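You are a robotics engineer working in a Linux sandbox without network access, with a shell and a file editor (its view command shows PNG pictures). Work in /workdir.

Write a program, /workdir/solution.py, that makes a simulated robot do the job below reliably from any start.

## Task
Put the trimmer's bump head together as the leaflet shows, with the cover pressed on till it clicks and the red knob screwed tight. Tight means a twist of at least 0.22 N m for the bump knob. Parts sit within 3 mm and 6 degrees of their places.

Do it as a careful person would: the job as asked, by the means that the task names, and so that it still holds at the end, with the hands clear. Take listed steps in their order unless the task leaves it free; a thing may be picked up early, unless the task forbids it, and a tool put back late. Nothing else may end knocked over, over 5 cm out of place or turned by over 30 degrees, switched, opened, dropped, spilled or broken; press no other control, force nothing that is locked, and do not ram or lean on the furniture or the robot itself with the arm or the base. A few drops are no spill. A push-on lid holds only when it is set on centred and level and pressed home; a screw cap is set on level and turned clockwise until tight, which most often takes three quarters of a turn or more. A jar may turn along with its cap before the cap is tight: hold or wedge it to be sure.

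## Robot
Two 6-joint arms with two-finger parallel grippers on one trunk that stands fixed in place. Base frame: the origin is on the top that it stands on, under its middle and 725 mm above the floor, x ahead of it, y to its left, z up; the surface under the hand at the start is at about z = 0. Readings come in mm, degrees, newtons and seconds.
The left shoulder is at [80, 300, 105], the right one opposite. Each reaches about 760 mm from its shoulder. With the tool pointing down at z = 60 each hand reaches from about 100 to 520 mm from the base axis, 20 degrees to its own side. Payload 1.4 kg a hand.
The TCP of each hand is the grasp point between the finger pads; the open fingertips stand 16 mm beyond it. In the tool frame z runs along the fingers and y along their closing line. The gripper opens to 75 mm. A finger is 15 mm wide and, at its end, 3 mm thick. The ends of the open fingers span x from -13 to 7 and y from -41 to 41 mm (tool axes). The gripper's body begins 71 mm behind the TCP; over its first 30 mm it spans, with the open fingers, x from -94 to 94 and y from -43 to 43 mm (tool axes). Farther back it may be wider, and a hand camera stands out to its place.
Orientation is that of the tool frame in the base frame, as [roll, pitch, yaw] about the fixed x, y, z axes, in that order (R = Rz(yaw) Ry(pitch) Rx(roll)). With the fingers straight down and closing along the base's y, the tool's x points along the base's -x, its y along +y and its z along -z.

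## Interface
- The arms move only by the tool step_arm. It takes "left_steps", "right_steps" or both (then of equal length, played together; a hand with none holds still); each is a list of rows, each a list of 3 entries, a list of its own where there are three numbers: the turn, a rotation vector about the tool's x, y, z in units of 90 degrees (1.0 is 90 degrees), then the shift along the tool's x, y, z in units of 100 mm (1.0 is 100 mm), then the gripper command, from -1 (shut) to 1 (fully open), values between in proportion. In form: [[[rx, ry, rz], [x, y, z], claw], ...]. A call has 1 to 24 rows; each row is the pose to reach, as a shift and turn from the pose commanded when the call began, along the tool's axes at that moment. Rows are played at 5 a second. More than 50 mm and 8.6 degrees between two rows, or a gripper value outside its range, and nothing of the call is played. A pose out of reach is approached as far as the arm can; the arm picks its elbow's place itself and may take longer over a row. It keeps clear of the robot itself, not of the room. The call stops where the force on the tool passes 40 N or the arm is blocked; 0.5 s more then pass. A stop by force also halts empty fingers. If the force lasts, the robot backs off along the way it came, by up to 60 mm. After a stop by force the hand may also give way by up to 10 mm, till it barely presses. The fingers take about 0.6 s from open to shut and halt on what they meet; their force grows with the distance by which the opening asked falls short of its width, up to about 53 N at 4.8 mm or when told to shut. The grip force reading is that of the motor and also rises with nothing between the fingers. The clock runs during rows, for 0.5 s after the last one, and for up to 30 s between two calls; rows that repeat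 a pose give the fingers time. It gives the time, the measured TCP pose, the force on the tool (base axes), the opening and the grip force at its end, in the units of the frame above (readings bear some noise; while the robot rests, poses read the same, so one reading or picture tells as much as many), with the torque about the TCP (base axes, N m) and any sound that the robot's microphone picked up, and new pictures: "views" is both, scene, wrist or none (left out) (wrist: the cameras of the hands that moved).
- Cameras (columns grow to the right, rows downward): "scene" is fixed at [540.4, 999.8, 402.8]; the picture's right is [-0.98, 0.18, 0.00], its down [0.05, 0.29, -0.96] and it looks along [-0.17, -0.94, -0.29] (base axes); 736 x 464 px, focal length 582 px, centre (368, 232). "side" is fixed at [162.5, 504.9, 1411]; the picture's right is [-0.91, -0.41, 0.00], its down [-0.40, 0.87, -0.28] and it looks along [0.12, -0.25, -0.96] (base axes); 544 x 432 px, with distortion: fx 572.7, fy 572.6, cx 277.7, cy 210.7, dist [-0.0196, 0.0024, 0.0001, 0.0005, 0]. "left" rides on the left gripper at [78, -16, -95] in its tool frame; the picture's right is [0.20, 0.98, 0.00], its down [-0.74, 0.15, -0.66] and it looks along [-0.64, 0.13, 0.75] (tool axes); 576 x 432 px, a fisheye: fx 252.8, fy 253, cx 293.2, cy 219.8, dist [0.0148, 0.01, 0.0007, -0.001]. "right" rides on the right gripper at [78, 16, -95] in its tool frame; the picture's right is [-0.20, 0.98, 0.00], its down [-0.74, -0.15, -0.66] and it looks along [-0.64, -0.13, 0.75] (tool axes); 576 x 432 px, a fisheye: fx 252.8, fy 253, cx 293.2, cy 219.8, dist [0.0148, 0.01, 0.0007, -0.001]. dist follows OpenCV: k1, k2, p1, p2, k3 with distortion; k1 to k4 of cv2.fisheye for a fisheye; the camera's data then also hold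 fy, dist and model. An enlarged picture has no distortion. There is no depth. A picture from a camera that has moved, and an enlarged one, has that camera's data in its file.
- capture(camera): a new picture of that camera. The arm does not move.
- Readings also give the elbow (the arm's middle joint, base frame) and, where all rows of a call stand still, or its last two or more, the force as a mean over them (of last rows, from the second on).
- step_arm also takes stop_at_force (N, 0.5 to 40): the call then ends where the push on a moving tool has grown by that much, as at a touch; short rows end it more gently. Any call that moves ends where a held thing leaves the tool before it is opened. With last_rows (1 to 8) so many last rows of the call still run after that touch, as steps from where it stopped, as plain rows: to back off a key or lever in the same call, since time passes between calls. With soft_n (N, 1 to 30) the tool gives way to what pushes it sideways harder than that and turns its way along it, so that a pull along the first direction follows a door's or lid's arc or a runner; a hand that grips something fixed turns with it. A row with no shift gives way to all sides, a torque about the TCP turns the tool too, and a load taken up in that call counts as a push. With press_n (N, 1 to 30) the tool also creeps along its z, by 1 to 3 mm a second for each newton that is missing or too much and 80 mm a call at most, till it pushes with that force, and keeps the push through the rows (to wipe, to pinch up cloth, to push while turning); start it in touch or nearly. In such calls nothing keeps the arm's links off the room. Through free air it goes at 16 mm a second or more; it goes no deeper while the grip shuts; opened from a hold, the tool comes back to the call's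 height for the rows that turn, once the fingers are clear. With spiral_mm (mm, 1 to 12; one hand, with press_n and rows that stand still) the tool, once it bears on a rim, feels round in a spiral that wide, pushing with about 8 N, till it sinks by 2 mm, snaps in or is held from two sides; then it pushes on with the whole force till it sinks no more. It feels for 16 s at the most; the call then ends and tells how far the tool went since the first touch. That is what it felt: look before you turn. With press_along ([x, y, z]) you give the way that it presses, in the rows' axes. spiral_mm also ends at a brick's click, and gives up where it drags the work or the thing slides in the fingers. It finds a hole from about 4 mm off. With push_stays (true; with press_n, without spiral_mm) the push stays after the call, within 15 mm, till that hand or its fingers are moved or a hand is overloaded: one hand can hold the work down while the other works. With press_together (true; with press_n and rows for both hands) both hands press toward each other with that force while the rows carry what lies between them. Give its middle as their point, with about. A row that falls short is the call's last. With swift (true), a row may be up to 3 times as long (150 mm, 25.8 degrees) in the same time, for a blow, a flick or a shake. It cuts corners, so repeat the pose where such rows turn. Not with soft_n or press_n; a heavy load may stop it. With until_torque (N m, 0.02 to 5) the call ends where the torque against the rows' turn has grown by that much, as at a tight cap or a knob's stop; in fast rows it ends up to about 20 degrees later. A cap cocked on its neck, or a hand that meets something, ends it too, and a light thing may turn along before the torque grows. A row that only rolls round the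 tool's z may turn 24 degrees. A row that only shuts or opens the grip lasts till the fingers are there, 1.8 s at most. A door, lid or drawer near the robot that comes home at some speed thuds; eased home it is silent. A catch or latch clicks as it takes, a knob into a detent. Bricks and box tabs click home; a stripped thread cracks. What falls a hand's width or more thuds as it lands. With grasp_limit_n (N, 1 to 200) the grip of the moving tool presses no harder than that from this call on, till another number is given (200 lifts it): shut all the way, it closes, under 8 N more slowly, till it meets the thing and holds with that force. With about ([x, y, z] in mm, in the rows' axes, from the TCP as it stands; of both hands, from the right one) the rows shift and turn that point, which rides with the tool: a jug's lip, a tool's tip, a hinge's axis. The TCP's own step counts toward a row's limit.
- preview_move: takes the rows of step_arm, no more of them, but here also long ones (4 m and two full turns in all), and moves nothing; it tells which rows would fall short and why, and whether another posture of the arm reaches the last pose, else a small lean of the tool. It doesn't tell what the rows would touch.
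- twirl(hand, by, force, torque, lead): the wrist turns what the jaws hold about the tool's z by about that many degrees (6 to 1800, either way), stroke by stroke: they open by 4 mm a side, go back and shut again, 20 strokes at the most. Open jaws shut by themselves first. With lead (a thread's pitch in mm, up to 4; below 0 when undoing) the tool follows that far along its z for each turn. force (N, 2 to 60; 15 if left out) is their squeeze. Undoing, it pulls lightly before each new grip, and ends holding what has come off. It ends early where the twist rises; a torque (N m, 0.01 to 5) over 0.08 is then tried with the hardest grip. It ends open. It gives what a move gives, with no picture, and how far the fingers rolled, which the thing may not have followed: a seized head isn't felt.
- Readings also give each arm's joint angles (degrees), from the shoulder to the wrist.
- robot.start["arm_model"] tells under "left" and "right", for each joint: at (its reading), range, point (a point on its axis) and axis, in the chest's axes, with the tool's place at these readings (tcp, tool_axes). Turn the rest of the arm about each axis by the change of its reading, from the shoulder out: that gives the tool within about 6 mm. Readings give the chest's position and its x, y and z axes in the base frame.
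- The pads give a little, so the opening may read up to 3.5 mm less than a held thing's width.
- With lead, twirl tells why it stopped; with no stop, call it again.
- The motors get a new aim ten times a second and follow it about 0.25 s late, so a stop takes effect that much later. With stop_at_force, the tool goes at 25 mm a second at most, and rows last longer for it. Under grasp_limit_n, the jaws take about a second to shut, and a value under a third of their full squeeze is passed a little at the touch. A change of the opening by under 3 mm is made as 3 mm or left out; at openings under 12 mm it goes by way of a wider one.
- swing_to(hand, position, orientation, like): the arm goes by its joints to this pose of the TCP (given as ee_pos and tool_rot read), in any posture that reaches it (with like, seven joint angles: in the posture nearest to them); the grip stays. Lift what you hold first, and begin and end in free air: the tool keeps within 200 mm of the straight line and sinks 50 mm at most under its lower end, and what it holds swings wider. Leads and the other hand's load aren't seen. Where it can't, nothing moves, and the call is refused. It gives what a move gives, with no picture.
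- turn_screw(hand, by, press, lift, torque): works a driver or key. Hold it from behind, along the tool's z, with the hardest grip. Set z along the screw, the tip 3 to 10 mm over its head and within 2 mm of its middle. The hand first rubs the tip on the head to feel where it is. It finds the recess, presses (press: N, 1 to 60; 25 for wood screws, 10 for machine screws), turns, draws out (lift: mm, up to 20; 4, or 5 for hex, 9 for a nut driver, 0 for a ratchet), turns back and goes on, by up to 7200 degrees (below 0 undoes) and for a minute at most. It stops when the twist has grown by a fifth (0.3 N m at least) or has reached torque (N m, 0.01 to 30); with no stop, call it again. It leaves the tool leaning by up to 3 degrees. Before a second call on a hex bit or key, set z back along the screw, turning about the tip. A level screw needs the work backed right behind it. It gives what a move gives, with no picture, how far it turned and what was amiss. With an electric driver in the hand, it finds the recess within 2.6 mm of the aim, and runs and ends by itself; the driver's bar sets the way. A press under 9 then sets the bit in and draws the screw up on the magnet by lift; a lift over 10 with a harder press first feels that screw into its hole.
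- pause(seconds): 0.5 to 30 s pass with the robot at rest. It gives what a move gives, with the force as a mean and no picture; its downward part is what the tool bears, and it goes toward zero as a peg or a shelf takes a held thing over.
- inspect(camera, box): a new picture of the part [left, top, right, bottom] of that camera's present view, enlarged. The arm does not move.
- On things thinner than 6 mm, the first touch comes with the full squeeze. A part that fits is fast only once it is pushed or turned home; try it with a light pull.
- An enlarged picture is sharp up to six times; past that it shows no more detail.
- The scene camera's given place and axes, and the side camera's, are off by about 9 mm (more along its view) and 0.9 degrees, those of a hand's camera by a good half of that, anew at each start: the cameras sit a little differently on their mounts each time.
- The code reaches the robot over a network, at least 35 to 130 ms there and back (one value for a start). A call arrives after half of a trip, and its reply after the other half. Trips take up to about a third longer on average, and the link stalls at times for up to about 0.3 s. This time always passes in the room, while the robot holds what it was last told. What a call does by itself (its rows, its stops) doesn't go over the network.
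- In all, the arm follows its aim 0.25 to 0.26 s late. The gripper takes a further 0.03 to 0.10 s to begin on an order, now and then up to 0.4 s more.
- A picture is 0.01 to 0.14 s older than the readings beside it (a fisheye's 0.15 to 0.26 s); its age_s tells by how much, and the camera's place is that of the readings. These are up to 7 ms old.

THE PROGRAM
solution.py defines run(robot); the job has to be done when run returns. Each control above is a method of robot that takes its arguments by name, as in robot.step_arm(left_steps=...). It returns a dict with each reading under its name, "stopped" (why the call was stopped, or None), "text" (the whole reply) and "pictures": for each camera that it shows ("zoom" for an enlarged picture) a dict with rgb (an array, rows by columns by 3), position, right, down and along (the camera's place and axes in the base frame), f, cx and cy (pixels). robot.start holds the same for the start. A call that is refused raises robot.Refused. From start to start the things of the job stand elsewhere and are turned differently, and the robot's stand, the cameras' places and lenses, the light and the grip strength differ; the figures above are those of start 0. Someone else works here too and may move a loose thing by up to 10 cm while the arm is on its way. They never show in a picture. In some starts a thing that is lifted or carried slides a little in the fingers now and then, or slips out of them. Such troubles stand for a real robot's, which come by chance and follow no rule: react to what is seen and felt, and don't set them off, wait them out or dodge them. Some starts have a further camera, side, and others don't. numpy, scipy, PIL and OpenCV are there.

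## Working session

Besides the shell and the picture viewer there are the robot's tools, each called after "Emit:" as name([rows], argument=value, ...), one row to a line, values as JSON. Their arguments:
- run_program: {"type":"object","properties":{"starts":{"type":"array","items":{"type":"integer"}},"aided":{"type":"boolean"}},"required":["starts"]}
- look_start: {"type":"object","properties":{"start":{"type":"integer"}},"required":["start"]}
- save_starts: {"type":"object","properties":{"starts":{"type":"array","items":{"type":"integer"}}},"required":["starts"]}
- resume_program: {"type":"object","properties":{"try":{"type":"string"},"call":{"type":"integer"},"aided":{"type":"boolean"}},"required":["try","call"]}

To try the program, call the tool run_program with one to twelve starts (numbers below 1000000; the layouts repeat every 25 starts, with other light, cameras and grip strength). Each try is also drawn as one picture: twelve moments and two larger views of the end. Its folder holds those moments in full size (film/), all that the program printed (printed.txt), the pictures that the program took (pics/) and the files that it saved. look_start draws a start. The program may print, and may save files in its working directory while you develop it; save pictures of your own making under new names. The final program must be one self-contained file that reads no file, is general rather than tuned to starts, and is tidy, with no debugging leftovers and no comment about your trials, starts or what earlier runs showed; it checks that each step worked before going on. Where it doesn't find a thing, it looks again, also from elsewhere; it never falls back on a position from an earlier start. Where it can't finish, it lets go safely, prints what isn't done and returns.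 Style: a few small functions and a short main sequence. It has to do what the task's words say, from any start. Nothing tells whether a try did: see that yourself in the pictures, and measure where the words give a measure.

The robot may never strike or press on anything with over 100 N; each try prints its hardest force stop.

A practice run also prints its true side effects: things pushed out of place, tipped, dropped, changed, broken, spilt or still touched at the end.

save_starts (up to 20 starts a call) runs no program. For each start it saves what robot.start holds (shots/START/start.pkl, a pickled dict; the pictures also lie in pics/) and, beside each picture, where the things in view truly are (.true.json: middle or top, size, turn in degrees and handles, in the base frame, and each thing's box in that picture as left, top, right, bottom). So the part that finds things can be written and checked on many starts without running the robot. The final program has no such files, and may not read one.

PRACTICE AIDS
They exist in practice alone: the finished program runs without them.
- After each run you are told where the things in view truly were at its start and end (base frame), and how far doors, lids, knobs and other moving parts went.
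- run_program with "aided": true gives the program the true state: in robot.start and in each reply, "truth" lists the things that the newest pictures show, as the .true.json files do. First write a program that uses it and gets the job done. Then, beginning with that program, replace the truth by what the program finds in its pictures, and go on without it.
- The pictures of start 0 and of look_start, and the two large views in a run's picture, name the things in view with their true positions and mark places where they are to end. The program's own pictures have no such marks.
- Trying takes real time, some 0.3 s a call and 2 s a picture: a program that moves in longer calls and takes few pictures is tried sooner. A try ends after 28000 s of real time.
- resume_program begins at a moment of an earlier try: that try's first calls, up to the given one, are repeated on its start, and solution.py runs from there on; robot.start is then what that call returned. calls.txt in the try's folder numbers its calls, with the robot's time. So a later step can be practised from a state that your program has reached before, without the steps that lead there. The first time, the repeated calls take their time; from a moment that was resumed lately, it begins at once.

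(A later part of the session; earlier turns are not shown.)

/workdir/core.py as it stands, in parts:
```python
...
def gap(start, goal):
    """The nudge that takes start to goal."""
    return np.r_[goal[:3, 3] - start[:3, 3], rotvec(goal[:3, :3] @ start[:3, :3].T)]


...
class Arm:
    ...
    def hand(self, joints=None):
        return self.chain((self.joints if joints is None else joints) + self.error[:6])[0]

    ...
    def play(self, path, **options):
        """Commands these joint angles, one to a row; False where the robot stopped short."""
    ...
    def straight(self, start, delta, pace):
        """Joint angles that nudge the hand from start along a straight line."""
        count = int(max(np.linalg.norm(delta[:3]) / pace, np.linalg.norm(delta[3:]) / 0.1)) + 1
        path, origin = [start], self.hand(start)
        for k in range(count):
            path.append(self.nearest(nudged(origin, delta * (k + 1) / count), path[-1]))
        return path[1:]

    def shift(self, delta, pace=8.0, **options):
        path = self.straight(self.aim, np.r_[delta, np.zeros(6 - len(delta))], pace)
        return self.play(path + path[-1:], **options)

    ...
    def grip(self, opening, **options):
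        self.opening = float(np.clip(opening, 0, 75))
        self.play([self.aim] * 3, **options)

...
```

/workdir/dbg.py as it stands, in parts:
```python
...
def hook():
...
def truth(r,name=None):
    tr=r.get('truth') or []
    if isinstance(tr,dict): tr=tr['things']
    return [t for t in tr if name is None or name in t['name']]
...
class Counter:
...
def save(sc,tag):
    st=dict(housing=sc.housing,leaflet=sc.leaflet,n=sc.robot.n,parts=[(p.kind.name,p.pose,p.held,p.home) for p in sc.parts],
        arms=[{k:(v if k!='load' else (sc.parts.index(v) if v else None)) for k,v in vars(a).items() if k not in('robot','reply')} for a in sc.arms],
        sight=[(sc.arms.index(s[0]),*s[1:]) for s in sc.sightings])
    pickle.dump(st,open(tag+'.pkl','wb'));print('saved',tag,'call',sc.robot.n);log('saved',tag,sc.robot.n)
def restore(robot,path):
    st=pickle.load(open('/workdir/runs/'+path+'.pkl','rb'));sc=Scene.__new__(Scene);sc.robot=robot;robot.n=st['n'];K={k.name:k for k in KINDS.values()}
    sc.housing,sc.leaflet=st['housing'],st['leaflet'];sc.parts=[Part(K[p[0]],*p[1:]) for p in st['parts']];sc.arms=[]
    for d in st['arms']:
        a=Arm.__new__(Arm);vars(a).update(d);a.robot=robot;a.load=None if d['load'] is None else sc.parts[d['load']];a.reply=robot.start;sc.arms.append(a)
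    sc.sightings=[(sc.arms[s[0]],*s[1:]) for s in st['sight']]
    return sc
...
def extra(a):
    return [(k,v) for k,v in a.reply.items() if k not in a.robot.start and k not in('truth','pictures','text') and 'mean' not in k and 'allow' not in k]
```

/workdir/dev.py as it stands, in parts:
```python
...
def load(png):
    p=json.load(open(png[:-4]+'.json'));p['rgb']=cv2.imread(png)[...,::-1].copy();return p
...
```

Emit:
resume_program(try="026_start12", call=237, aided=true)

```text
start 12: the program crashed; ended at 333 s after 11 calls; force stops 0; side effects: none; picture: runs/028_start12/film.png
truly, at the start (base frame, mm): line eyelet middle [473.0, 376.0, 8.0], turned 137.0 degrees; line eyelet middle [375.0, 104.0, 8.0], turned 163.0 degrees; coil spring middle [468.0, 159.0, 12.0], turned -112.0 degrees; line spool middle [368.0, 218.0, 24.0], turned 53.0 degrees; spool cover middle [300.0, -62.0, 11.0], turned -41.0 degrees; bump knob middle [188.0, -94.0, 13.0], turned 96.0 degrees; flower pot middle [240.0, -410.0, 37.0], turned -135.0 degrees; flower pot middle [127.0, -481.0, 60.0], turned -135.0 degrees; leaflet middle [516.0, -89.0, 133.0], turned -136.0 degrees
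truly, at the end (base frame, mm): line spool middle [269.0, 128.0, 78.0], turned 44.0 degrees; spool cover middle [269.0, 127.0, 87.0], turned -29.0 degrees; bump knob middle [269.0, 127.0, 121.0], turned -26.0 degrees; flower pot middle [240.0, -410.0, 37.0], turned -135.0 degrees; flower pot middle [127.0, -481.0, 60.0], turned -135.0 degrees; leaflet middle [516.0, -89.0, 133.0], turned -136.0 degrees
j6 -2.5 lag -0.1 Tz 0.0 F [1.2, -1.7, 5.1] z 130.6 121.0 120.0 0 None []
{'name': 'bump knob', 'centre': [269.0, 127.0, 121.0], 'size': [42.0, 42.0, 26.0], 'yaw': 120.0, 'tilt': 0, 'foot_top_z': [108.0, 134.0]}
j6 -24.6 lag -2.9 Tz 0.13 F [-6.0, -8.1, 4.2] z 130.2 121.0 97.0 0 None []
j6 -49.3 lag -3.3 Tz 0.11 F [-15.0, -5.7, 1.1] z 128.9 121.0 71.0 0 None []
j6 -74.6 lag -3.0 Tz 0.08 F [-12.6, -4.3, 5.3] z 128.6 121.0 45.0 0 None []
j6 -100.4 lag -2.2 Tz 0.04 F [-10.0, -2.6, 7.6] z 128.2 121.0 18.0 0 None []
Traceback (most recent call last):
  File "solution.py", line 17, in run
    a.grip(52);spin(a,95-np.degrees(a.aim[5]),20);a.grip(0);rep(sc,a)
               ~~~~^^^^^^^^^^^^^^^^^^^^^^^^^^^^^^
  File "solution.py", line 4, in spin
    n=int(abs(ang)/step+.999);return a.play([a.aim+np.r_[0,0,0,0,0,np.radians(ang)*(k+1)/n] for k in range(n)],**o)
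                                     ~~~~~~^^^^^^^^^^^^^^^^^^^^^^^^^^^^^^^^^^^^^^^^^^^^^^^^^^^^^^^^^^^^^^^^^^^^^^^^
  File "/workdir/dbg.py", line 36, in play2
    r=play(self,path,**o);R=self.reply;s=self.side
  File "/workdir/core.py", line 556, in play
    self.note(self.robot.step_arm(**{self.side + "_steps": rows}, **options))
              ~~~~~~~~~~~~~~~~~~~^^^^^^^^^^^^^^^^^^^^^^^^^^^^^^^^^^^^^^^^^^^
  File "/workdir/dbg.py", line 50, in g
    def g(**kw): s.n+=1;return f(**kw)
                               ~^^^^^^
Refused: row 1 steps farther than a row can; nothing moved
```

```bash
cd /workdir && cat > solution.py <<'E'
import sys; sys.path.insert(0,'/workdir')
from dbg import *
def spin(a,ang,**o):
    return a.play(a.straight(a.aim,np.r_[0,0,0,0,0,np.radians(ang)],8),**o)
def rep(sc,a):
    t=truth(a.robot.capture(camera='left'),'knob')[0]
    print('j6 %.1f lag %.1f'%(np.degrees(a.joints[5]),np.degrees(a.aim[5]-a.joints[5])),gap(a.hand(),a.hand(a.aim))*(1,1,1,57,57,57),'Tz',a.reply['left_ft_torque'][2],'F',a.reply['left_contact_force'],'z %.1f'%a.hand()[2,3],t['centre'][2],t['yaw'],t['tilt'],a.reply['stopped'],extra(a))
    return t
def run(robot):
    hook();robot=Counter(robot);sc=restore(robot,'026_start12/knob_down');a=sc.arms[0];part=a.load
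    for s in range(4):
        for k in range(8):
            if a.aim[5]<np.radians(-55): break
            spin(a,-45,until_torque=0.3);rep(sc,a)
            if a.reply['stopped']: return
        a.grip(55);spin(a,180);a.grip(0);rep(sc,a)
E
```

```text
(no output)
```

Emit:
resume_program(try="026_start12", call=237, aided=true)

```text
start 12: the program ran to its end; ended at 399 s after 48 calls; force stops 0; side effects: head knob is still touched; picture: runs/029_start12/film.png
truly, at the start (base frame, mm): line eyelet middle [473.0, 376.0, 8.0], turned 137.0 degrees; line eyelet middle [375.0, 104.0, 8.0], turned 163.0 degrees; coil spring middle [468.0, 159.0, 12.0], turned -112.0 degrees; line spool middle [368.0, 218.0, 24.0], turned 53.0 degrees; spool cover middle [300.0, -62.0, 11.0], turned -41.0 degrees; bump knob middle [188.0, -94.0, 13.0], turned 96.0 degrees; flower pot middle [240.0, -410.0, 37.0], turned -135.0 degrees; flower pot middle [127.0, -481.0, 60.0], turned -135.0 degrees; leaflet middle [516.0, -89.0, 133.0], turned -136.0 degrees
truly, at the end (base frame, mm): spool cover middle [269.0, 127.0, 87.0], turned -29.0 degrees; bump knob middle [269.0, 127.0, 119.0], turned -145.0 degrees; flower pot middle [240.0, -410.0, 37.0], turned -135.0 degrees; flower pot middle [127.0, -481.0, 60.0], turned -135.0 degrees; leaflet middle [516.0, -89.0, 133.0], turned -136.0 degrees
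j6 -41.4 lag -0.1 [-0.5  3.1 -5.4  1.7  0.2 -0.3] Tz 0.1 F [4.3, -2.2, 7.0] z 131.4 121.0 76.0 0 None []
j6 -83.4 lag -0.2 [-1.6  3.4 -5.   1.1  0.3 -0.2] Tz 0.08 F [0.4, -2.7, 5.1] z 131.0 121.0 31.0 0 None []
j6 76.9 lag -0.2 [-2.1  1.6  0.9  0.4  0.5 -0.2] Tz -0.01 F [1.9, -1.6, 0.6] z 125.1 121.0 32.0 0 None []
j6 36.8 lag -0.8 [-1.3  3.2  0.9  0.6  0.4 -0.7] Tz 0.12 F [-2.6, 0.6, 0.0] z 125.1 121.0 -12.0 0 None []
j6 -1.9 lag -0.7 [-1.3  4.6  0.6  1.2  0.4 -0.6] Tz 0.07 F [1.3, -1.7, 2.1] z 125.4 121.0 -57.0 0 None []
j6 -41.1 lag -0.4 [-0.6  5.6 -0.1  1.5 -0.2 -0.4] Tz 0.06 F [2.9, -2.0, 3.5] z 126.1 120.0 -103.0 0 None []
j6 -83.7 lag 0.2 [ 0.3  4.9 -0.1  1.1 -0.6  0.2] Tz 0.04 F [3.6, -4.2, 4.3] z 126.1 120.0 -148.0 0 None []
j6 76.8 lag -0.1 [-1.8  1.7  1.7  0.2  0.4  0. ] Tz -0.04 F [-0.3, -1.5, 0.2] z 124.3 120.0 -147.0 0 None []
j6 37.2 lag -1.2 [-1.1  3.3  1.6  0.5  0.2 -1.1] Tz 0.12 F [-2.1, 0.9, 0.1] z 124.4 120.0 169.0 0 None []
j6 -1.9 lag -0.6 [-0.9  4.3  1.4  1.1  0.4 -0.5] Tz 0.07 F [-0.4, 0.6, -0.4] z 124.7 120.0 124.0 0 None []
j6 -41.0 lag -0.4 [-1.2  3.8  0.4  1.3 -0.2 -0.7] Tz 0.06 F [4.6, -6.4, 3.6] z 125.6 120.0 79.0 0 None []
j6 -83.8 lag 0.3 [-0.5  4.   0.7  0.9 -0.6  0.1] Tz 0.01 F [3.5, -3.6, 1.8] z 125.3 120.0 33.0 0 None []
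j6 76.8 lag -0.1 [-1.5  1.8  2.   0.3  0.4  0. ] Tz -0.01 F [0.7, -0.3, -0.6] z 124.0 120.0 34.0 0 None []
j6 37.1 lag -1.2 [-0.9  3.3  1.4  0.6  0.1 -1.1] Tz 0.12 F [-0.6, -0.7, 0.1] z 124.6 119.0 -9.0 0 None []
j6 -1.7 lag -0.8 [-0.5  4.1  1.   1.   0.3 -0.7] Tz 0.07 F [1.0, -1.4, 1.1] z 125.0 119.0 -55.0 0 None []
j6 -40.8 lag -0.6 [-0.2  4.2  0.8  1.2 -0.3 -0.7] Tz 0.04 F [0.9, -0.8, 0.0] z 125.2 119.0 -100.0 0 None []
j6 -83.6 lag 0.1 [-0.3  4.4  0.6  0.9 -0.6  0. ] Tz 0.03 F [3.1, -3.3, 1.7] z 125.4 119.0 -145.0 0 None []
j6 76.9 lag -0.3 [-1.2  1.9  1.5  0.2  0.3 -0.1] Tz -0.02 F [-0.4, -2.1, -0.3] z 124.5 119.0 -145.0 0 None []
```

```bash
cd /workdir && cat > solution.py <<'E'
import sys; sys.path.insert(0,'/workdir')
from dbg import *
def spin(a,ang,**o):
    return a.play(a.straight(a.aim,np.r_[0,0,0,0,0,np.radians(ang)],8),**o)
def rep(sc,a):
    t=truth(a.robot.capture(camera='left'),'knob')[0]
    print('j6 %.1f lag %.1f'%(np.degrees(a.joints[5]),np.degrees(a.aim[5]-a.joints[5])),gap(a.hand(),a.hand(a.aim))*(1,1,1,57,57,57),'Tz',a.reply['left_ft_torque'][2],'F',a.reply['left_contact_force'],'z %.1f'%a.hand()[2,3],t['centre'][2],t['yaw'],t['tilt'],a.reply['stopped'],extra(a))
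    return t
def run(robot):
    hook();robot=Counter(robot);sc=restore(robot,'026_start12/knob_down');a=sc.arms[0];part=a.load
    a.shift((0,-3,0));spin(a,-90)
    for s in range(14):
        a.grip(55);spin(a,180);a.grip(0);save(sc,'k%d'%s)
        for k in range(2):
            spin(a,-90,until_torque=0.3)
            if a.reply['stopped']: break
        rep(sc,a)
        if a.reply['stopped']: print(a.reply['text'][:600]);return
E
```

```text
(no output)
```

Emit:
resume_program(try="026_start12", call=237, aided=true)

```text
start 12: the program ran to its end; ended at 545 s after 85 calls; force stops 0; side effects: head knob is still touched; picture: runs/030_start12/film.png
truly, at the start (base frame, mm): line eyelet middle [473.0, 376.0, 8.0], turned 137.0 degrees; line eyelet middle [375.0, 104.0, 8.0], turned 163.0 degrees; coil spring middle [468.0, 159.0, 12.0], turned -112.0 degrees; line spool middle [368.0, 218.0, 24.0], turned 53.0 degrees; spool cover middle [300.0, -62.0, 11.0], turned -41.0 degrees; bump knob middle [188.0, -94.0, 13.0], turned 96.0 degrees; flower pot middle [240.0, -410.0, 37.0], turned -135.0 degrees; flower pot middle [127.0, -481.0, 60.0], turned -135.0 degrees; leaflet middle [516.0, -89.0, 133.0], turned -136.0 degrees
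truly, at the end (base frame, mm): spool cover middle [269.0, 127.0, 87.0], turned -29.0 degrees; bump knob middle [269.0, 127.0, 114.0], turned 136.0 degrees; flower pot middle [240.0, -410.0, 37.0], turned -135.0 degrees; flower pot middle [127.0, -481.0, 60.0], turned -135.0 degrees; leaflet middle [516.0, -89.0, 133.0], turned -136.0 degrees
saved k0 call 243
j6 -82.9 lag -0.1 [-1.3  0.6  0.   0.1 -0.1 -0.3] Tz 0.07 F [4.9, -6.6, 4.9] z 126.0 120.0 -150.0 0 None []
saved k1 call 250
j6 -83.3 lag 0.2 [-1.6  0.4 -0.1 -0.   0.1  0.1] Tz 0.05 F [4.6, -2.1, 3.5] z 126.1 120.0 31.0 0 None []
saved k2 call 257
j6 -83.0 lag -0.1 [-1.4  0.6 -0.6 -0.  -0.  -0.2] Tz 0.05 F [4.4, -1.8, 3.1] z 126.6 119.0 -148.0 0 None []
saved k3 call 264
j6 -83.0 lag -0.1 [-1.4  0.5  0.3 -0.1 -0.  -0.2] Tz -0.03 F [2.9, -0.5, 2.3] z 125.7 118.0 33.0 0 None []
saved k4 call 271
j6 -83.0 lag -0.1 [-2.   0.2 -0.2 -0.3  0.1 -0.2] Tz 0.05 F [3.4, -2.1, 2.0] z 126.2 118.0 -146.0 0 None []
saved k5 call 278
j6 -83.2 lag 0.1 [-1.   0.7 -0.2  0.2  0.  -0. ] Tz 0.08 F [4.0, -4.3, 3.4] z 126.2 117.0 36.0 0 None []
saved k6 call 285
j6 -83.3 lag 0.2 [-1.5 -0.4 -0.2 -0.3  0.4  0.2] Tz 0.01 F [0.4, 3.3, 0.5] z 126.2 117.0 -143.0 0 None []
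saved k7 call 292
j6 -83.1 lag 0.1 [-1.6  0.3 -0.5 -0.   0.2 -0. ] Tz 0.1 F [5.9, -3.4, 4.1] z 126.5 116.0 38.0 0 None []
saved k8 call 299
j6 -82.9 lag -0.2 [-1.7  0.2 -0.2 -0.2  0.  -0.3] Tz 0.09 F [4.9, -2.9, 2.4] z 126.2 115.0 -140.0 0 None []
saved k9 call 306
j6 -82.9 lag -0.2 [-1.9 -0.3 -0.5 -0.2  0.3 -0.3] Tz 0.1 F [4.8, -6.5, 3.6] z 126.5 115.0 41.0 0 None []
saved k10 call 313
j6 -82.8 lag -0.3 [-1.4  0.  -0.4 -0.2  0.5 -0.2] Tz 0.09 F [0.1, 0.6, -0.4] z 126.4 114.0 -137.0 0 None []
saved k11 call 320
j6 0.4 lag 0.0 [0. 0. 0. 0. 0. 0.] Tz -0.02 F [0.3, 0.7, -0.5] z 125.8 114.0 136.0 0 stopped in row 16 (left hand): the torque grew by the amount asked; the commanded pose is now the measured one [('stopped in row 16 (left hand)', 'the torque grew by the amount asked; the commanded pose is now the measured one')]
t: 544.7
left_ee_pos: [265.4, 125.5, 127.0]
left_tool_rot: [-179.3, 0.1, 140.6]
left_contact_force: [0.3, 0.7, -0.5]
left_ft_torque: [0.04, 0.06, -0.02]
left_width: 40.1
left_gripper_force: 59.4
left_joint angles: [39.9, 8.8, 0.0, 94.6, 76.5, 89.3, 0.5]
left_elbow: [106.0, 261.0, 365.9]
right_ee_pos: [254.2, -303.4, 222.7]
right_tool_rot: [-178.1, 21.5, -172.7]
right_contact_force: [-0.3, -0.2, 0.3]
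right_ft_torque: [-0.01, 0.02, -0.02]
right_width: 75.1
right_gripper_force: 0.0
right_joint angles: [-0.2, -22.1, 0.0, 99.4, 81.1, 89.1, -6.9]
right_elbow: [-18.9, -300.1, 349.9]
left joints allow
```

```bash
cd /workdir && cat > solution.py <<'E'
import sys; sys.path.insert(0,'/workdir')
from dbg import *
def spin(a,ang,**o):
    p=a.straight(a.aim,np.r_[0,0,0,0,0,np.radians(ang)],8);return a.play(p+p[-1:]*(2 if abs(ang)<10 else 0),**o)
def rep(sc,a):
    t=truth(a.robot.capture(camera='left'),'knob')[0]
    print('j6 %.1f lag %.1f'%(np.degrees(a.joints[5]),np.degrees(a.aim[5]-a.joints[5])),'Tz',a.reply['left_ft_torque'][2],'F',a.reply['left_contact_force'],t['yaw'],extra(a))
    return t
def run(robot):
    hook();robot=Counter(robot);sc=restore(robot,'030_start12/k11');a=sc.arms[0];part=a.load
    spin(a,-55);rep(sc,a)
    for k in range(24):
        spin(a,-4);rep(sc,a)
        if a.reply.get('heard'): break
E
```

```text
(no output)
```

Emit:
resume_program(try="030_start12", call=320, aided=true)

```text
start 12: the program ran to its end; ended at 573 s after 50 calls; force stops 0; side effects: head knob is still touched; picture: runs/031_start12/film.png
truly, at the start (base frame, mm): line eyelet middle [473.0, 376.0, 8.0], turned 137.0 degrees; line eyelet middle [375.0, 104.0, 8.0], turned 163.0 degrees; coil spring middle [468.0, 159.0, 12.0], turned -112.0 degrees; line spool middle [368.0, 218.0, 24.0], turned 53.0 degrees; spool cover middle [300.0, -62.0, 11.0], turned -41.0 degrees; bump knob middle [188.0, -94.0, 13.0], turned 96.0 degrees; flower pot middle [240.0, -410.0, 37.0], turned -135.0 degrees; flower pot middle [127.0, -481.0, 60.0], turned -135.0 degrees; leaflet middle [516.0, -89.0, 133.0], turned -136.0 degrees
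truly, at the end (base frame, mm): spool cover middle [269.0, 127.0, 87.0], turned -29.0 degrees; bump knob middle [269.0, 127.0, 114.0], turned 115.0 degrees; flower pot middle [240.0, -410.0, 37.0], turned -135.0 degrees; flower pot middle [127.0, -481.0, 60.0], turned -135.0 degrees; leaflet middle [516.0, -89.0, 133.0], turned -136.0 degrees
j6 28.6 lag -0.9 Tz 0.08 F [-1.2, 0.6, 0.1] 169.0 []
j6 25.1 lag -0.7 Tz 0.02 F [0.0, 1.4, 0.8] 165.0 []
j6 21.6 lag -0.7 Tz 0.05 F [1.8, 0.5, -0.1] 161.0 []
j6 18.1 lag -0.6 Tz 0.05 F [-1.3, 1.1, -0.2] 157.0 []
j6 14.9 lag -0.8 Tz 0.09 F [-1.2, 0.5, -0.7] 153.0 []
j6 11.1 lag -0.4 Tz 0.0 F [-1.1, 1.7, 0.3] 149.0 []
j6 8.0 lag -0.7 Tz 0.09 F [0.9, 0.6, -0.4] 145.0 []
j6 5.0 lag -1.1 Tz 0.16 F [1.0, 0.4, 0.6] 142.0 []
j6 2.3 lag -1.8 Tz 0.3 F [0.2, 0.7, -0.3] 139.0 []
j6 -0.6 lag -2.4 Tz 0.34 F [1.8, -0.8, 1.0] 136.0 []
j6 -3.5 lag -2.9 Tz 0.43 F [1.0, -0.8, 1.4] 132.0 []
j6 -6.0 lag -3.8 Tz 0.54 F [1.5, -0.8, 0.2] 130.0 []
j6 -9.2 lag -4.0 Tz 0.59 F [2.2, -0.7, 0.2] 126.0 []
j6 -11.8 lag -4.8 Tz 0.67 F [1.7, -0.5, 1.3] 124.0 []
j6 -14.5 lag -5.5 Tz 0.79 F [1.5, -1.2, 1.6] 122.0 []
j6 -17.7 lag -5.8 Tz 0.87 F [-0.9, -0.1, 0.6] 120.0 []
j6 -20.9 lag -6.1 Tz 0.94 F [2.9, -2.1, 1.1] 119.0 []
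j6 -24.2 lag -6.3 Tz 0.92 F [2.0, -1.1, 1.1] 117.0 []
j6 -28.2 lag -5.8 Tz 0.87 F [2.4, -0.5, 0.9] 117.0 []
j6 -32.6 lag -4.9 Tz 0.69 F [1.1, -0.5, 0.1] 116.0 []
j6 -36.8 lag -4.3 Tz 0.66 F [2.3, -1.9, 0.6] 116.0 []
j6 -41.2 lag -3.4 Tz 0.47 F [0.8, -1.9, 1.9] 116.0 []
j6 -44.4 lag -3.8 Tz 0.54 F [1.0, -1.0, 2.7] 116.0 []
j6 -47.2 lag -4.6 Tz 0.61 F [2.2, -0.6, 1.5] 116.0 []
j6 -49.0 lag -6.5 Tz 0.89 F [1.2, -2.0, 2.0] 115.0 []
```

```bash
cd /workdir && ls shots | tr '\n' ' ' && python3 - <<'E'
import pickle,json,glob,numpy as np
H=pickle.load(open('tmp/housings.pkl','rb'));print(type(H));print({k:np.round(v,2).tolist() for k,v in list(H.items())[:26]} if isinstance(H,dict) else H[:3])
import os
print(os.listdir('shots/0'),os.listdir('shots/0/pics'))
E
```

```text
0 1 10 11 12 13 14 15 16 17 18 19 2 20 21 22 23 24 3 4 5 6 7 8 9 <class 'dict'>
{0: [371.46, 171.2, 0.79], 1: [412.91, 125.73, 0.78], 2: [240.36, 280.94, 1.57], 3: [366.7, 78.4, 0.79], 4: [324.15, 58.12, 0.78], 5: [417.28, 130.64, 0.78], 6: [348.38, 74.25, 1.57], 7: [224.68, 271.41, 1.59], 8: [415.43, 128.53, 0.81], 9: [317.72, 91.97, 0.79], 10: [378.34, -105.41, 0.0], 11: [241.3, 83.45, 1.57], 12: [281.27, 136.28, 0.79], 13: [329.74, -51.48, 2.35], 14: [348.75, 168.66, 1.57], 15: [395.58, 92.05, 0.8], 16: [323.35, -52.87, 2.36], 17: [387.0, 165.66, 0.78], 18: [391.37, -109.83, 2.37], 19: [380.23, 157.44, 0.79], 20: [359.34, 170.97, 0.76], 21: [375.59, 114.65, 0.79], 22: [375.24, 96.55, -0.0], 23: [348.55, 77.86, 1.57], 24: [382.31, 195.27, 0.81]}
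['start.pkl', 'pics'] ['000_scene.png', '000_left.json', '000_left.png', '000_side.true.json', '000_scene.json', '000_scene.true.json', '000_right.true.json', '000_right.png', '000_left.true.json', '000_side.json', '000_right.json', '000_side.png']
```

```bash
cd /workdir && ls && wc -l src/*.py dbg.py && cat src/a_geo.py src/b_shapes.py
```

```text
__pycache__
build.py
core.py
dbg.py
dev.py
kin.py
mdl.py
mot.py
pics
runs
shots
solution.py
src
start0
t1.py
t10.py
t11.py
t12.py
t13.py
t14.py
t15.py
t16.py
t17.py
t18.py
t2.py
t3.py
t4.py
t5.py
t6.py
t7.py
t8.py
t9.py
tmp
tools_m.py
vis.py
   68 src/a_geo.py
  192 src/b_shapes.py
  196 src/c_vision.py
  162 src/d_arm.py
  158 src/e_scene.py
   50 src/f_plan.py
  120 src/g_hand.py
   83 dbg.py
 1029 total
"""Assembles the trimmer's bump head: eyelets, spring, spool, cover and knob. Lengths in mm, angles in radians."""
from dataclasses import dataclass

import cv2
import numpy as np
from scipy.optimize import least_squares
from scipy.spatial.transform import Rotation


class Failed(Exception):
    """A step did not work out."""


# ------------------------------------------------------------------ poses

def turn(vector):
    return cv2.Rodrigues(np.array(vector, float))[0]


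def rotvec(matrix):
    return Rotation.from_matrix(matrix[:3, :3]).as_rotvec()


def frame(place=(0, 0, 0), axes=np.eye(3)):
    pose = np.eye(4)
    pose[:3, :3], pose[:3, 3] = axes, place
    return pose


def upright(x, y, z, yaw=0.0):
    return frame((x, y, z), turn((0, 0, yaw)))


def pointing(place, heading, tilt=0.0, roll=0.0):
    """A tool pose: fingers down, leaning by tilt toward heading, then rolled about the fingers."""
    return frame(place, turn((0, 0, heading)) @ turn((0, -tilt, 0)) @ turn((0, 0, roll)) @ np.diag([-1, 1, -1]))


def inv(pose):
    return frame(-pose[:3, :3].T @ pose[:3, 3], pose[:3, :3].T)


def carry(pose, points):
    return np.asarray(points, float) @ pose[:3, :3].T + pose[:3, 3]


def raised(pose, height):
    return frame((0, 0, height)) @ pose


def nudged(pose, delta):
    """The pose shifted and turned about its own origin, along the base axes."""
    return frame(pose[:3, 3] + delta[:3], turn(delta[3:]) @ pose[:3, :3])


def gap(start, goal):
    """The nudge that takes start to goal."""
    return np.r_[goal[:3, 3] - start[:3, 3], rotvec(goal[:3, :3] @ start[:3, :3].T)]


def yaw_of(pose):
    return np.arctan2(-pose[0, 1], pose[1, 1])


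def wrap(angle, period=2 * np.pi):
    return (angle + period / 2) % period - period / 2


# ------------------------------------------------------------------ shapes

def line(a, b, n):
    """Samples of a straight edge: rows of point and direction."""
    a, b = np.array(a, float), np.array(b, float)
    points = a + np.outer((np.arange(n) + 1) / (n + 1), b - a)
    return np.c_[points, np.tile((b - a) / np.linalg.norm(b - a), (n, 1))]


def ring(radius, z, n, x=0.0, y=0.0):
    angle = (np.arange(n) + 0.5) * 2 * np.pi / n
    c, s = np.cos(angle), np.sin(angle)
    return np.c_[x + radius * c, y + radius * s, np.full(n, z), -s, c, np.zeros(n)]


def quartered(*edges):
    """The edges and their mirror images in x and in y."""
    return np.vstack([np.vstack(edges) * (sx, sy, 1, sx, sy, 1) for sx in (1, -1) for sy in (1, -1)])


def oblong(half_x, half_y, z, n):
    return quartered(line((half_x, 0, z), (half_x, half_y, z), n), line((0, half_y, z), (half_x, half_y, z), n))


def tube(p, radius, low, high, bore=-np.inf):
    """How far the points are from an upright cylinder or tube; below 0 inside."""
    r, z = np.hypot(p[..., 0], p[..., 1]), p[..., 2]
    return np.maximum(np.maximum(bore - r, r - radius), np.maximum(low - z, z - high))


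def block(p, half_x, half_y, low, high):
    sideways = np.maximum(abs(p[..., 0]) - half_x, abs(p[..., 1]) - half_y)
    return np.maximum(sideways, np.maximum(low - p[..., 2], p[..., 2] - high))


def union(*distances):
    return np.minimum.reduce(distances)


def rod(radius, axis):
    """Samples of a round edge or flank: rows of point on its axis, direction and radius."""
    return np.c_[axis, np.full(len(axis), radius)]


def flank(radius, low, high, n):
    return rod(radius, line((0, 0, low), (0, 0, high), n))


class Shape:
    """Sharp edges, rods and a distance function, in a thing's own frame."""

    def __init__(self, edges, rods, distance):
        self.edges, self.rods = np.vstack([np.zeros((0, 6)), *edges]), np.vstack([np.zeros((0, 7)), *rods])
        self.distance = distance
        self.middle = np.vstack([self.edges[:, :3], self.rods[:, :3]]).mean(axis=0)

    def outline(self, eye):
        """The edges and the rods' silhouettes as seen from eye."""
        points, along, radius = np.hsplit(self.rods, [3, 6])
        across = np.cross(along, eye - points)
        reach = np.linalg.norm(across, axis=1, keepdims=True) + 1e-9
        lean = np.minimum(radius / reach, 1)
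        sides = [np.c_[points + radius / reach * (np.cross(across, along) * lean + sign * across * np.sqrt(1 - lean ** 2)), along]
                 for sign in (1, -1)]
        return np.vstack([self.edges, *sides])


def housing_shape():
    rim = np.vstack([ring(42.9, 82, 96), ring(38.95, 82, 96)])
    slot = [line((x, 5.77, 66), (x, 5.77, 82), 6) for x in (38.52, 42.51)]
    slot += [line((x, 5.77, 66), (x + 0.4, 0, 66), 2) for x in (38.52, 42.51)] + [line((38.52, 5.77, 82), (42.51, 5.77, 82), 3)]
    edges = [rim[abs(rim[:, 1]) > 7.5], ring(42.9, 46.2, 48), ring(2.85, 118.3, 12), oblong(5.1, 5.1, 95, 2),
             oblong(75, 65, 14.6, 8), oblong(75, 65, 2, 4),
             quartered(*slot, ring(4, 16.6, 8, 63, 53), line((5.1, 5.1, 71), (5.1, 5.1, 95), 8))]

    def distance(p):
        wall = np.maximum(tube(p, 42.8, 46.2, 82, 39.05), -block(p, 99, 5.9, 66, 999))
        return union(wall, tube(p, 42.8, 46.2, 50), block(p, 75, 65, 2, 14.6), tube(p, 25, 0, 46), tube(p, 7.5, 0, 71),
                     block(p, 5.1, 5.1, 0, 95), tube(p, 4, 0, 117.8))
    return Shape(edges, [flank(42.9, 46.2, 82, 8), flank(4.14, 98, 117, 6)], distance)


def leaflet_shape():
    edges = [line((u, 0, 0), (u, 320, 0), 14) for u in (-210, 210)]
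    edges += [line((-210, v, 0), (210, v, 0), 20) for v in (0, 147, 285, 320)]
    edges += [line((u, 7, 0), (u, 285, 0), 12) for u in (-101, 0, 101)]
    edges = np.vstack([*edges, oblong(46.5, 41, 0, 3) + (152.5, 66, 0, 0, 0, 0), ring(30, 0, 12, 152.5, 66)])
    slope = turn((np.radians(55), 0, 0))
    edges = np.c_[edges[:, :3] @ slope.T + (0, -96, 2), edges[:, 3:] @ slope.T]
    return Shape([edges], [], lambda p: np.maximum(block(p, 210, 97, 0, 265), (p - (0, -96, 2)) @ slope[:, 2] + 1))


def eyelet_shape():
    hole = ring(2.76, 0, 12)[:, [2, 0, 1, 5, 3, 4]] + (5.86, 0, 8, 0, 0, 0)
    core = quartered(*(line((0, 4.95, z), (3.05, 4.95, z), 3) for z in (0.5, 15.5)))
    flange = [line((x, 0, z), (x, 8.43, z), 5) for x in (3.44, 5.27) for z in (0.81, 15.19)]
    flange += [line((x, 8.43, 0.81), (x, 8.43, 15.19), 8) for x in (3.44, 5.27)]
    flange += [line((2.85, 8.43, z), (5.85, 8.43, z), 2) for z in (0.81, 15.19)]

    def distance(p):
        outside = abs(abs(p - (0, 0, 8)) - (4.355, 0, 0)) - (0.915, 8.43, 7.19)
        return union(np.linalg.norm(np.maximum(outside, 0), axis=-1) - 0.34, block(p, 4, 4.85, 0.6, 15.4))
    return Shape([core, hole, hole * (-1, 1, 1, -1, 1, 1)], [rod(0.39, quartered(*flange))], distance)


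def spring_shape():
    wire = [rod(1.05, ring(10.33, z, 40)) for z in (1.92, 22.08)]
    return Shape([], [*wire, flank(11.08, 2, 22, 8)], lambda p: tube(p, 10.6, 1.5, 22.5, 9.9))


def spool_shape():
    edges = [ring(31.85, 3.56, 48), ring(31.85, 22.88, 48), ring(14.86, 22.88, 16), ring(14.86, 47, 32), oblong(5.37, 5.37, 47, 3)]
    return Shape(edges, [flank(14.86, 22.88, 47, 6)], lambda p: union(tube(p, 31.4, 3.8, 22.6), tube(p, 14.6, 0, 46.7)))


def cover_shape():
    edges = [ring(49.6, 1.1, 64), ring(49.3, 7.9, 64), ring(24.65, 7.9, 20), ring(24.65, 22, 40), ring(16.1, 22, 32)]
    return Shape(edges, [flank(24.65, 7.9, 22, 3)], lambda p: union(tube(p, 49, 1.4, 7.6, 16.3), tube(p, 24.35, 1.4, 21.7, 16.3)))


def knob_shape():
    return Shape([ring(21.57, 0.5, 48), ring(21.22, 17, 48)], [flank(21.57, 0.5, 17, 8)],
                 lambda p: np.maximum(tube(p, 20.9, 0.8, 26), np.linalg.norm(p + (0, 0, 3), axis=-1) - 28.6))


def finger_shape(opening):
    """The edges of the fingers that their camera sees, and the hand as a solid."""
    edges = np.vstack([line((6.8, 3.12, 15.4), (7.0, 7.82, -11.6), 14), line((7.0, 7.82, -11.6), (7.15, 15.67, -30.6), 12),
                       line((2.5, 0, 15), (-4.65, 0, 15), 8), line((-4.65, 0, 15), (-37.3, 0.86, -22.6), 16),
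                       line((6.8, 0.3, 16.2), (6.8, 2.8, 16.2), 3)]) + (0, opening / 2, 0, 0, 0, 0)

    def distance(p):
        x, y, up = p[..., 0], abs(p[..., 1]) - opening / 2, 16 - p[..., 2]
        finger = np.maximum.reduce([-y, y - 3 - np.maximum(0.175 * up, 0.415 * up - 6.6), x - 7, -4.5 - 0.87 * up - x, -up, up - 72])
        return union(finger - 0.7, block(p + (41, 0, 0), 54, opening / 2 + 32, -89, -52))
    return Shape([edges, edges * (1, -1, 1, 1, -1, 1)], [], distance)


def hand_balls(opening):
    """Balls (x, y, z, radius) that fill the fingers and, with room to spare, the gripper and its camera."""
    balls = [(x, opening / 2 + r, 16 - up, r)
             for up, r in ((1.6, 1.6), (7, 2.2), (14, 2.8), (22, 3.5), (32, 5), (44, 8), (58, 12), (70, 17))
             for x in np.linspace(7 - r, r - 4.7 - 0.87 * up, 4)]
    balls += [(x, y, -87, 23) for x in (-78, -50, -22, 4) for y in (9, 27)]
    balls += [(-44, 0, -120, 42), (-44, 0, -160, 42), (45, 8, -115, 20), (83, 16, -104, 26)]
    return np.vstack([balls, np.array(balls) * (1, -1, 1, 1)])


def closed_shape():
    """The housing with the spool in it and the cover on."""
    cover, lift = cover_shape(), (0, 0, 76.5)
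    edges = [HOUSING.edges, cover.edges + (*lift, 0, 0, 0), ring(14.86, 101.3, 32), oblong(5.37, 5.37, 101.3, 3)]
    return Shape(edges, [HOUSING.rods], lambda p: union(HOUSING.distance(p), cover.distance(p - lift), tube(p, 14.6, 54, 101)))


HOUSING, LEAFLET = housing_shape(), leaflet_shape()
CLOSED = closed_shape()
MAST = Shape([ring(50, 0, 8)], [], lambda p: union(tube(p, 52, 0, 115), tube(p, 30, 0, 999)))


@dataclass(eq=False)
class Kind:
    name: str
    shape: Shape
    radius: float
    height: float
    symmetry: int  # how often it looks the same in a full turn
    grips: list  # of (the hand's heading on it, its width there, the fingertips' height, how far short of home they stop)
    entry: float  # the height of its foot where it begins to meet the assembly
    seat: float  # the height of its foot when it is home


ROUND = 24
EYELET = Kind("eyelet", eyelet_shape(), 10, 16, 2, [(0, 18, 9, 9), (np.pi / 2, 12, 5, 0)], 82, 66)
SPRING = Kind("spring", spring_shape(), 11, 24, ROUND, [(0, 22, 10, 0)], 118.5, 50)
SPOOL = Kind("spool", spool_shape(), 31, 47, 4, [(k * np.pi / 12, 29, 31, 0) for k in range(6)], 118.5, 54.3)
COVER = Kind("cover", cover_shape(), 49, 22.5, ROUND, [(0, 50, 12, 0)], 118.5, 76.5)
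KNOB = Kind("knob", knob_shape(), 21, 26, ROUND, [(0, 41, 7, 0)], 118.5, 102)


@dataclass(eq=False)
class Part:
    kind: Kind
    pose: np.ndarray = None  # in the base frame, while it lies somewhere known
    held: np.ndarray = None  # in the tool's frame, while it is in a hand
    home: bool = False

    def balls(self):
        """Balls round the held part, in the tool's frame."""
        size = min(self.kind.radius, self.kind.height / 2)
        centres = ring(self.kind.radius - size, size, 8)[:, :3]
        return np.c_[carry(self.held, centres), np.full(8, size)]
```

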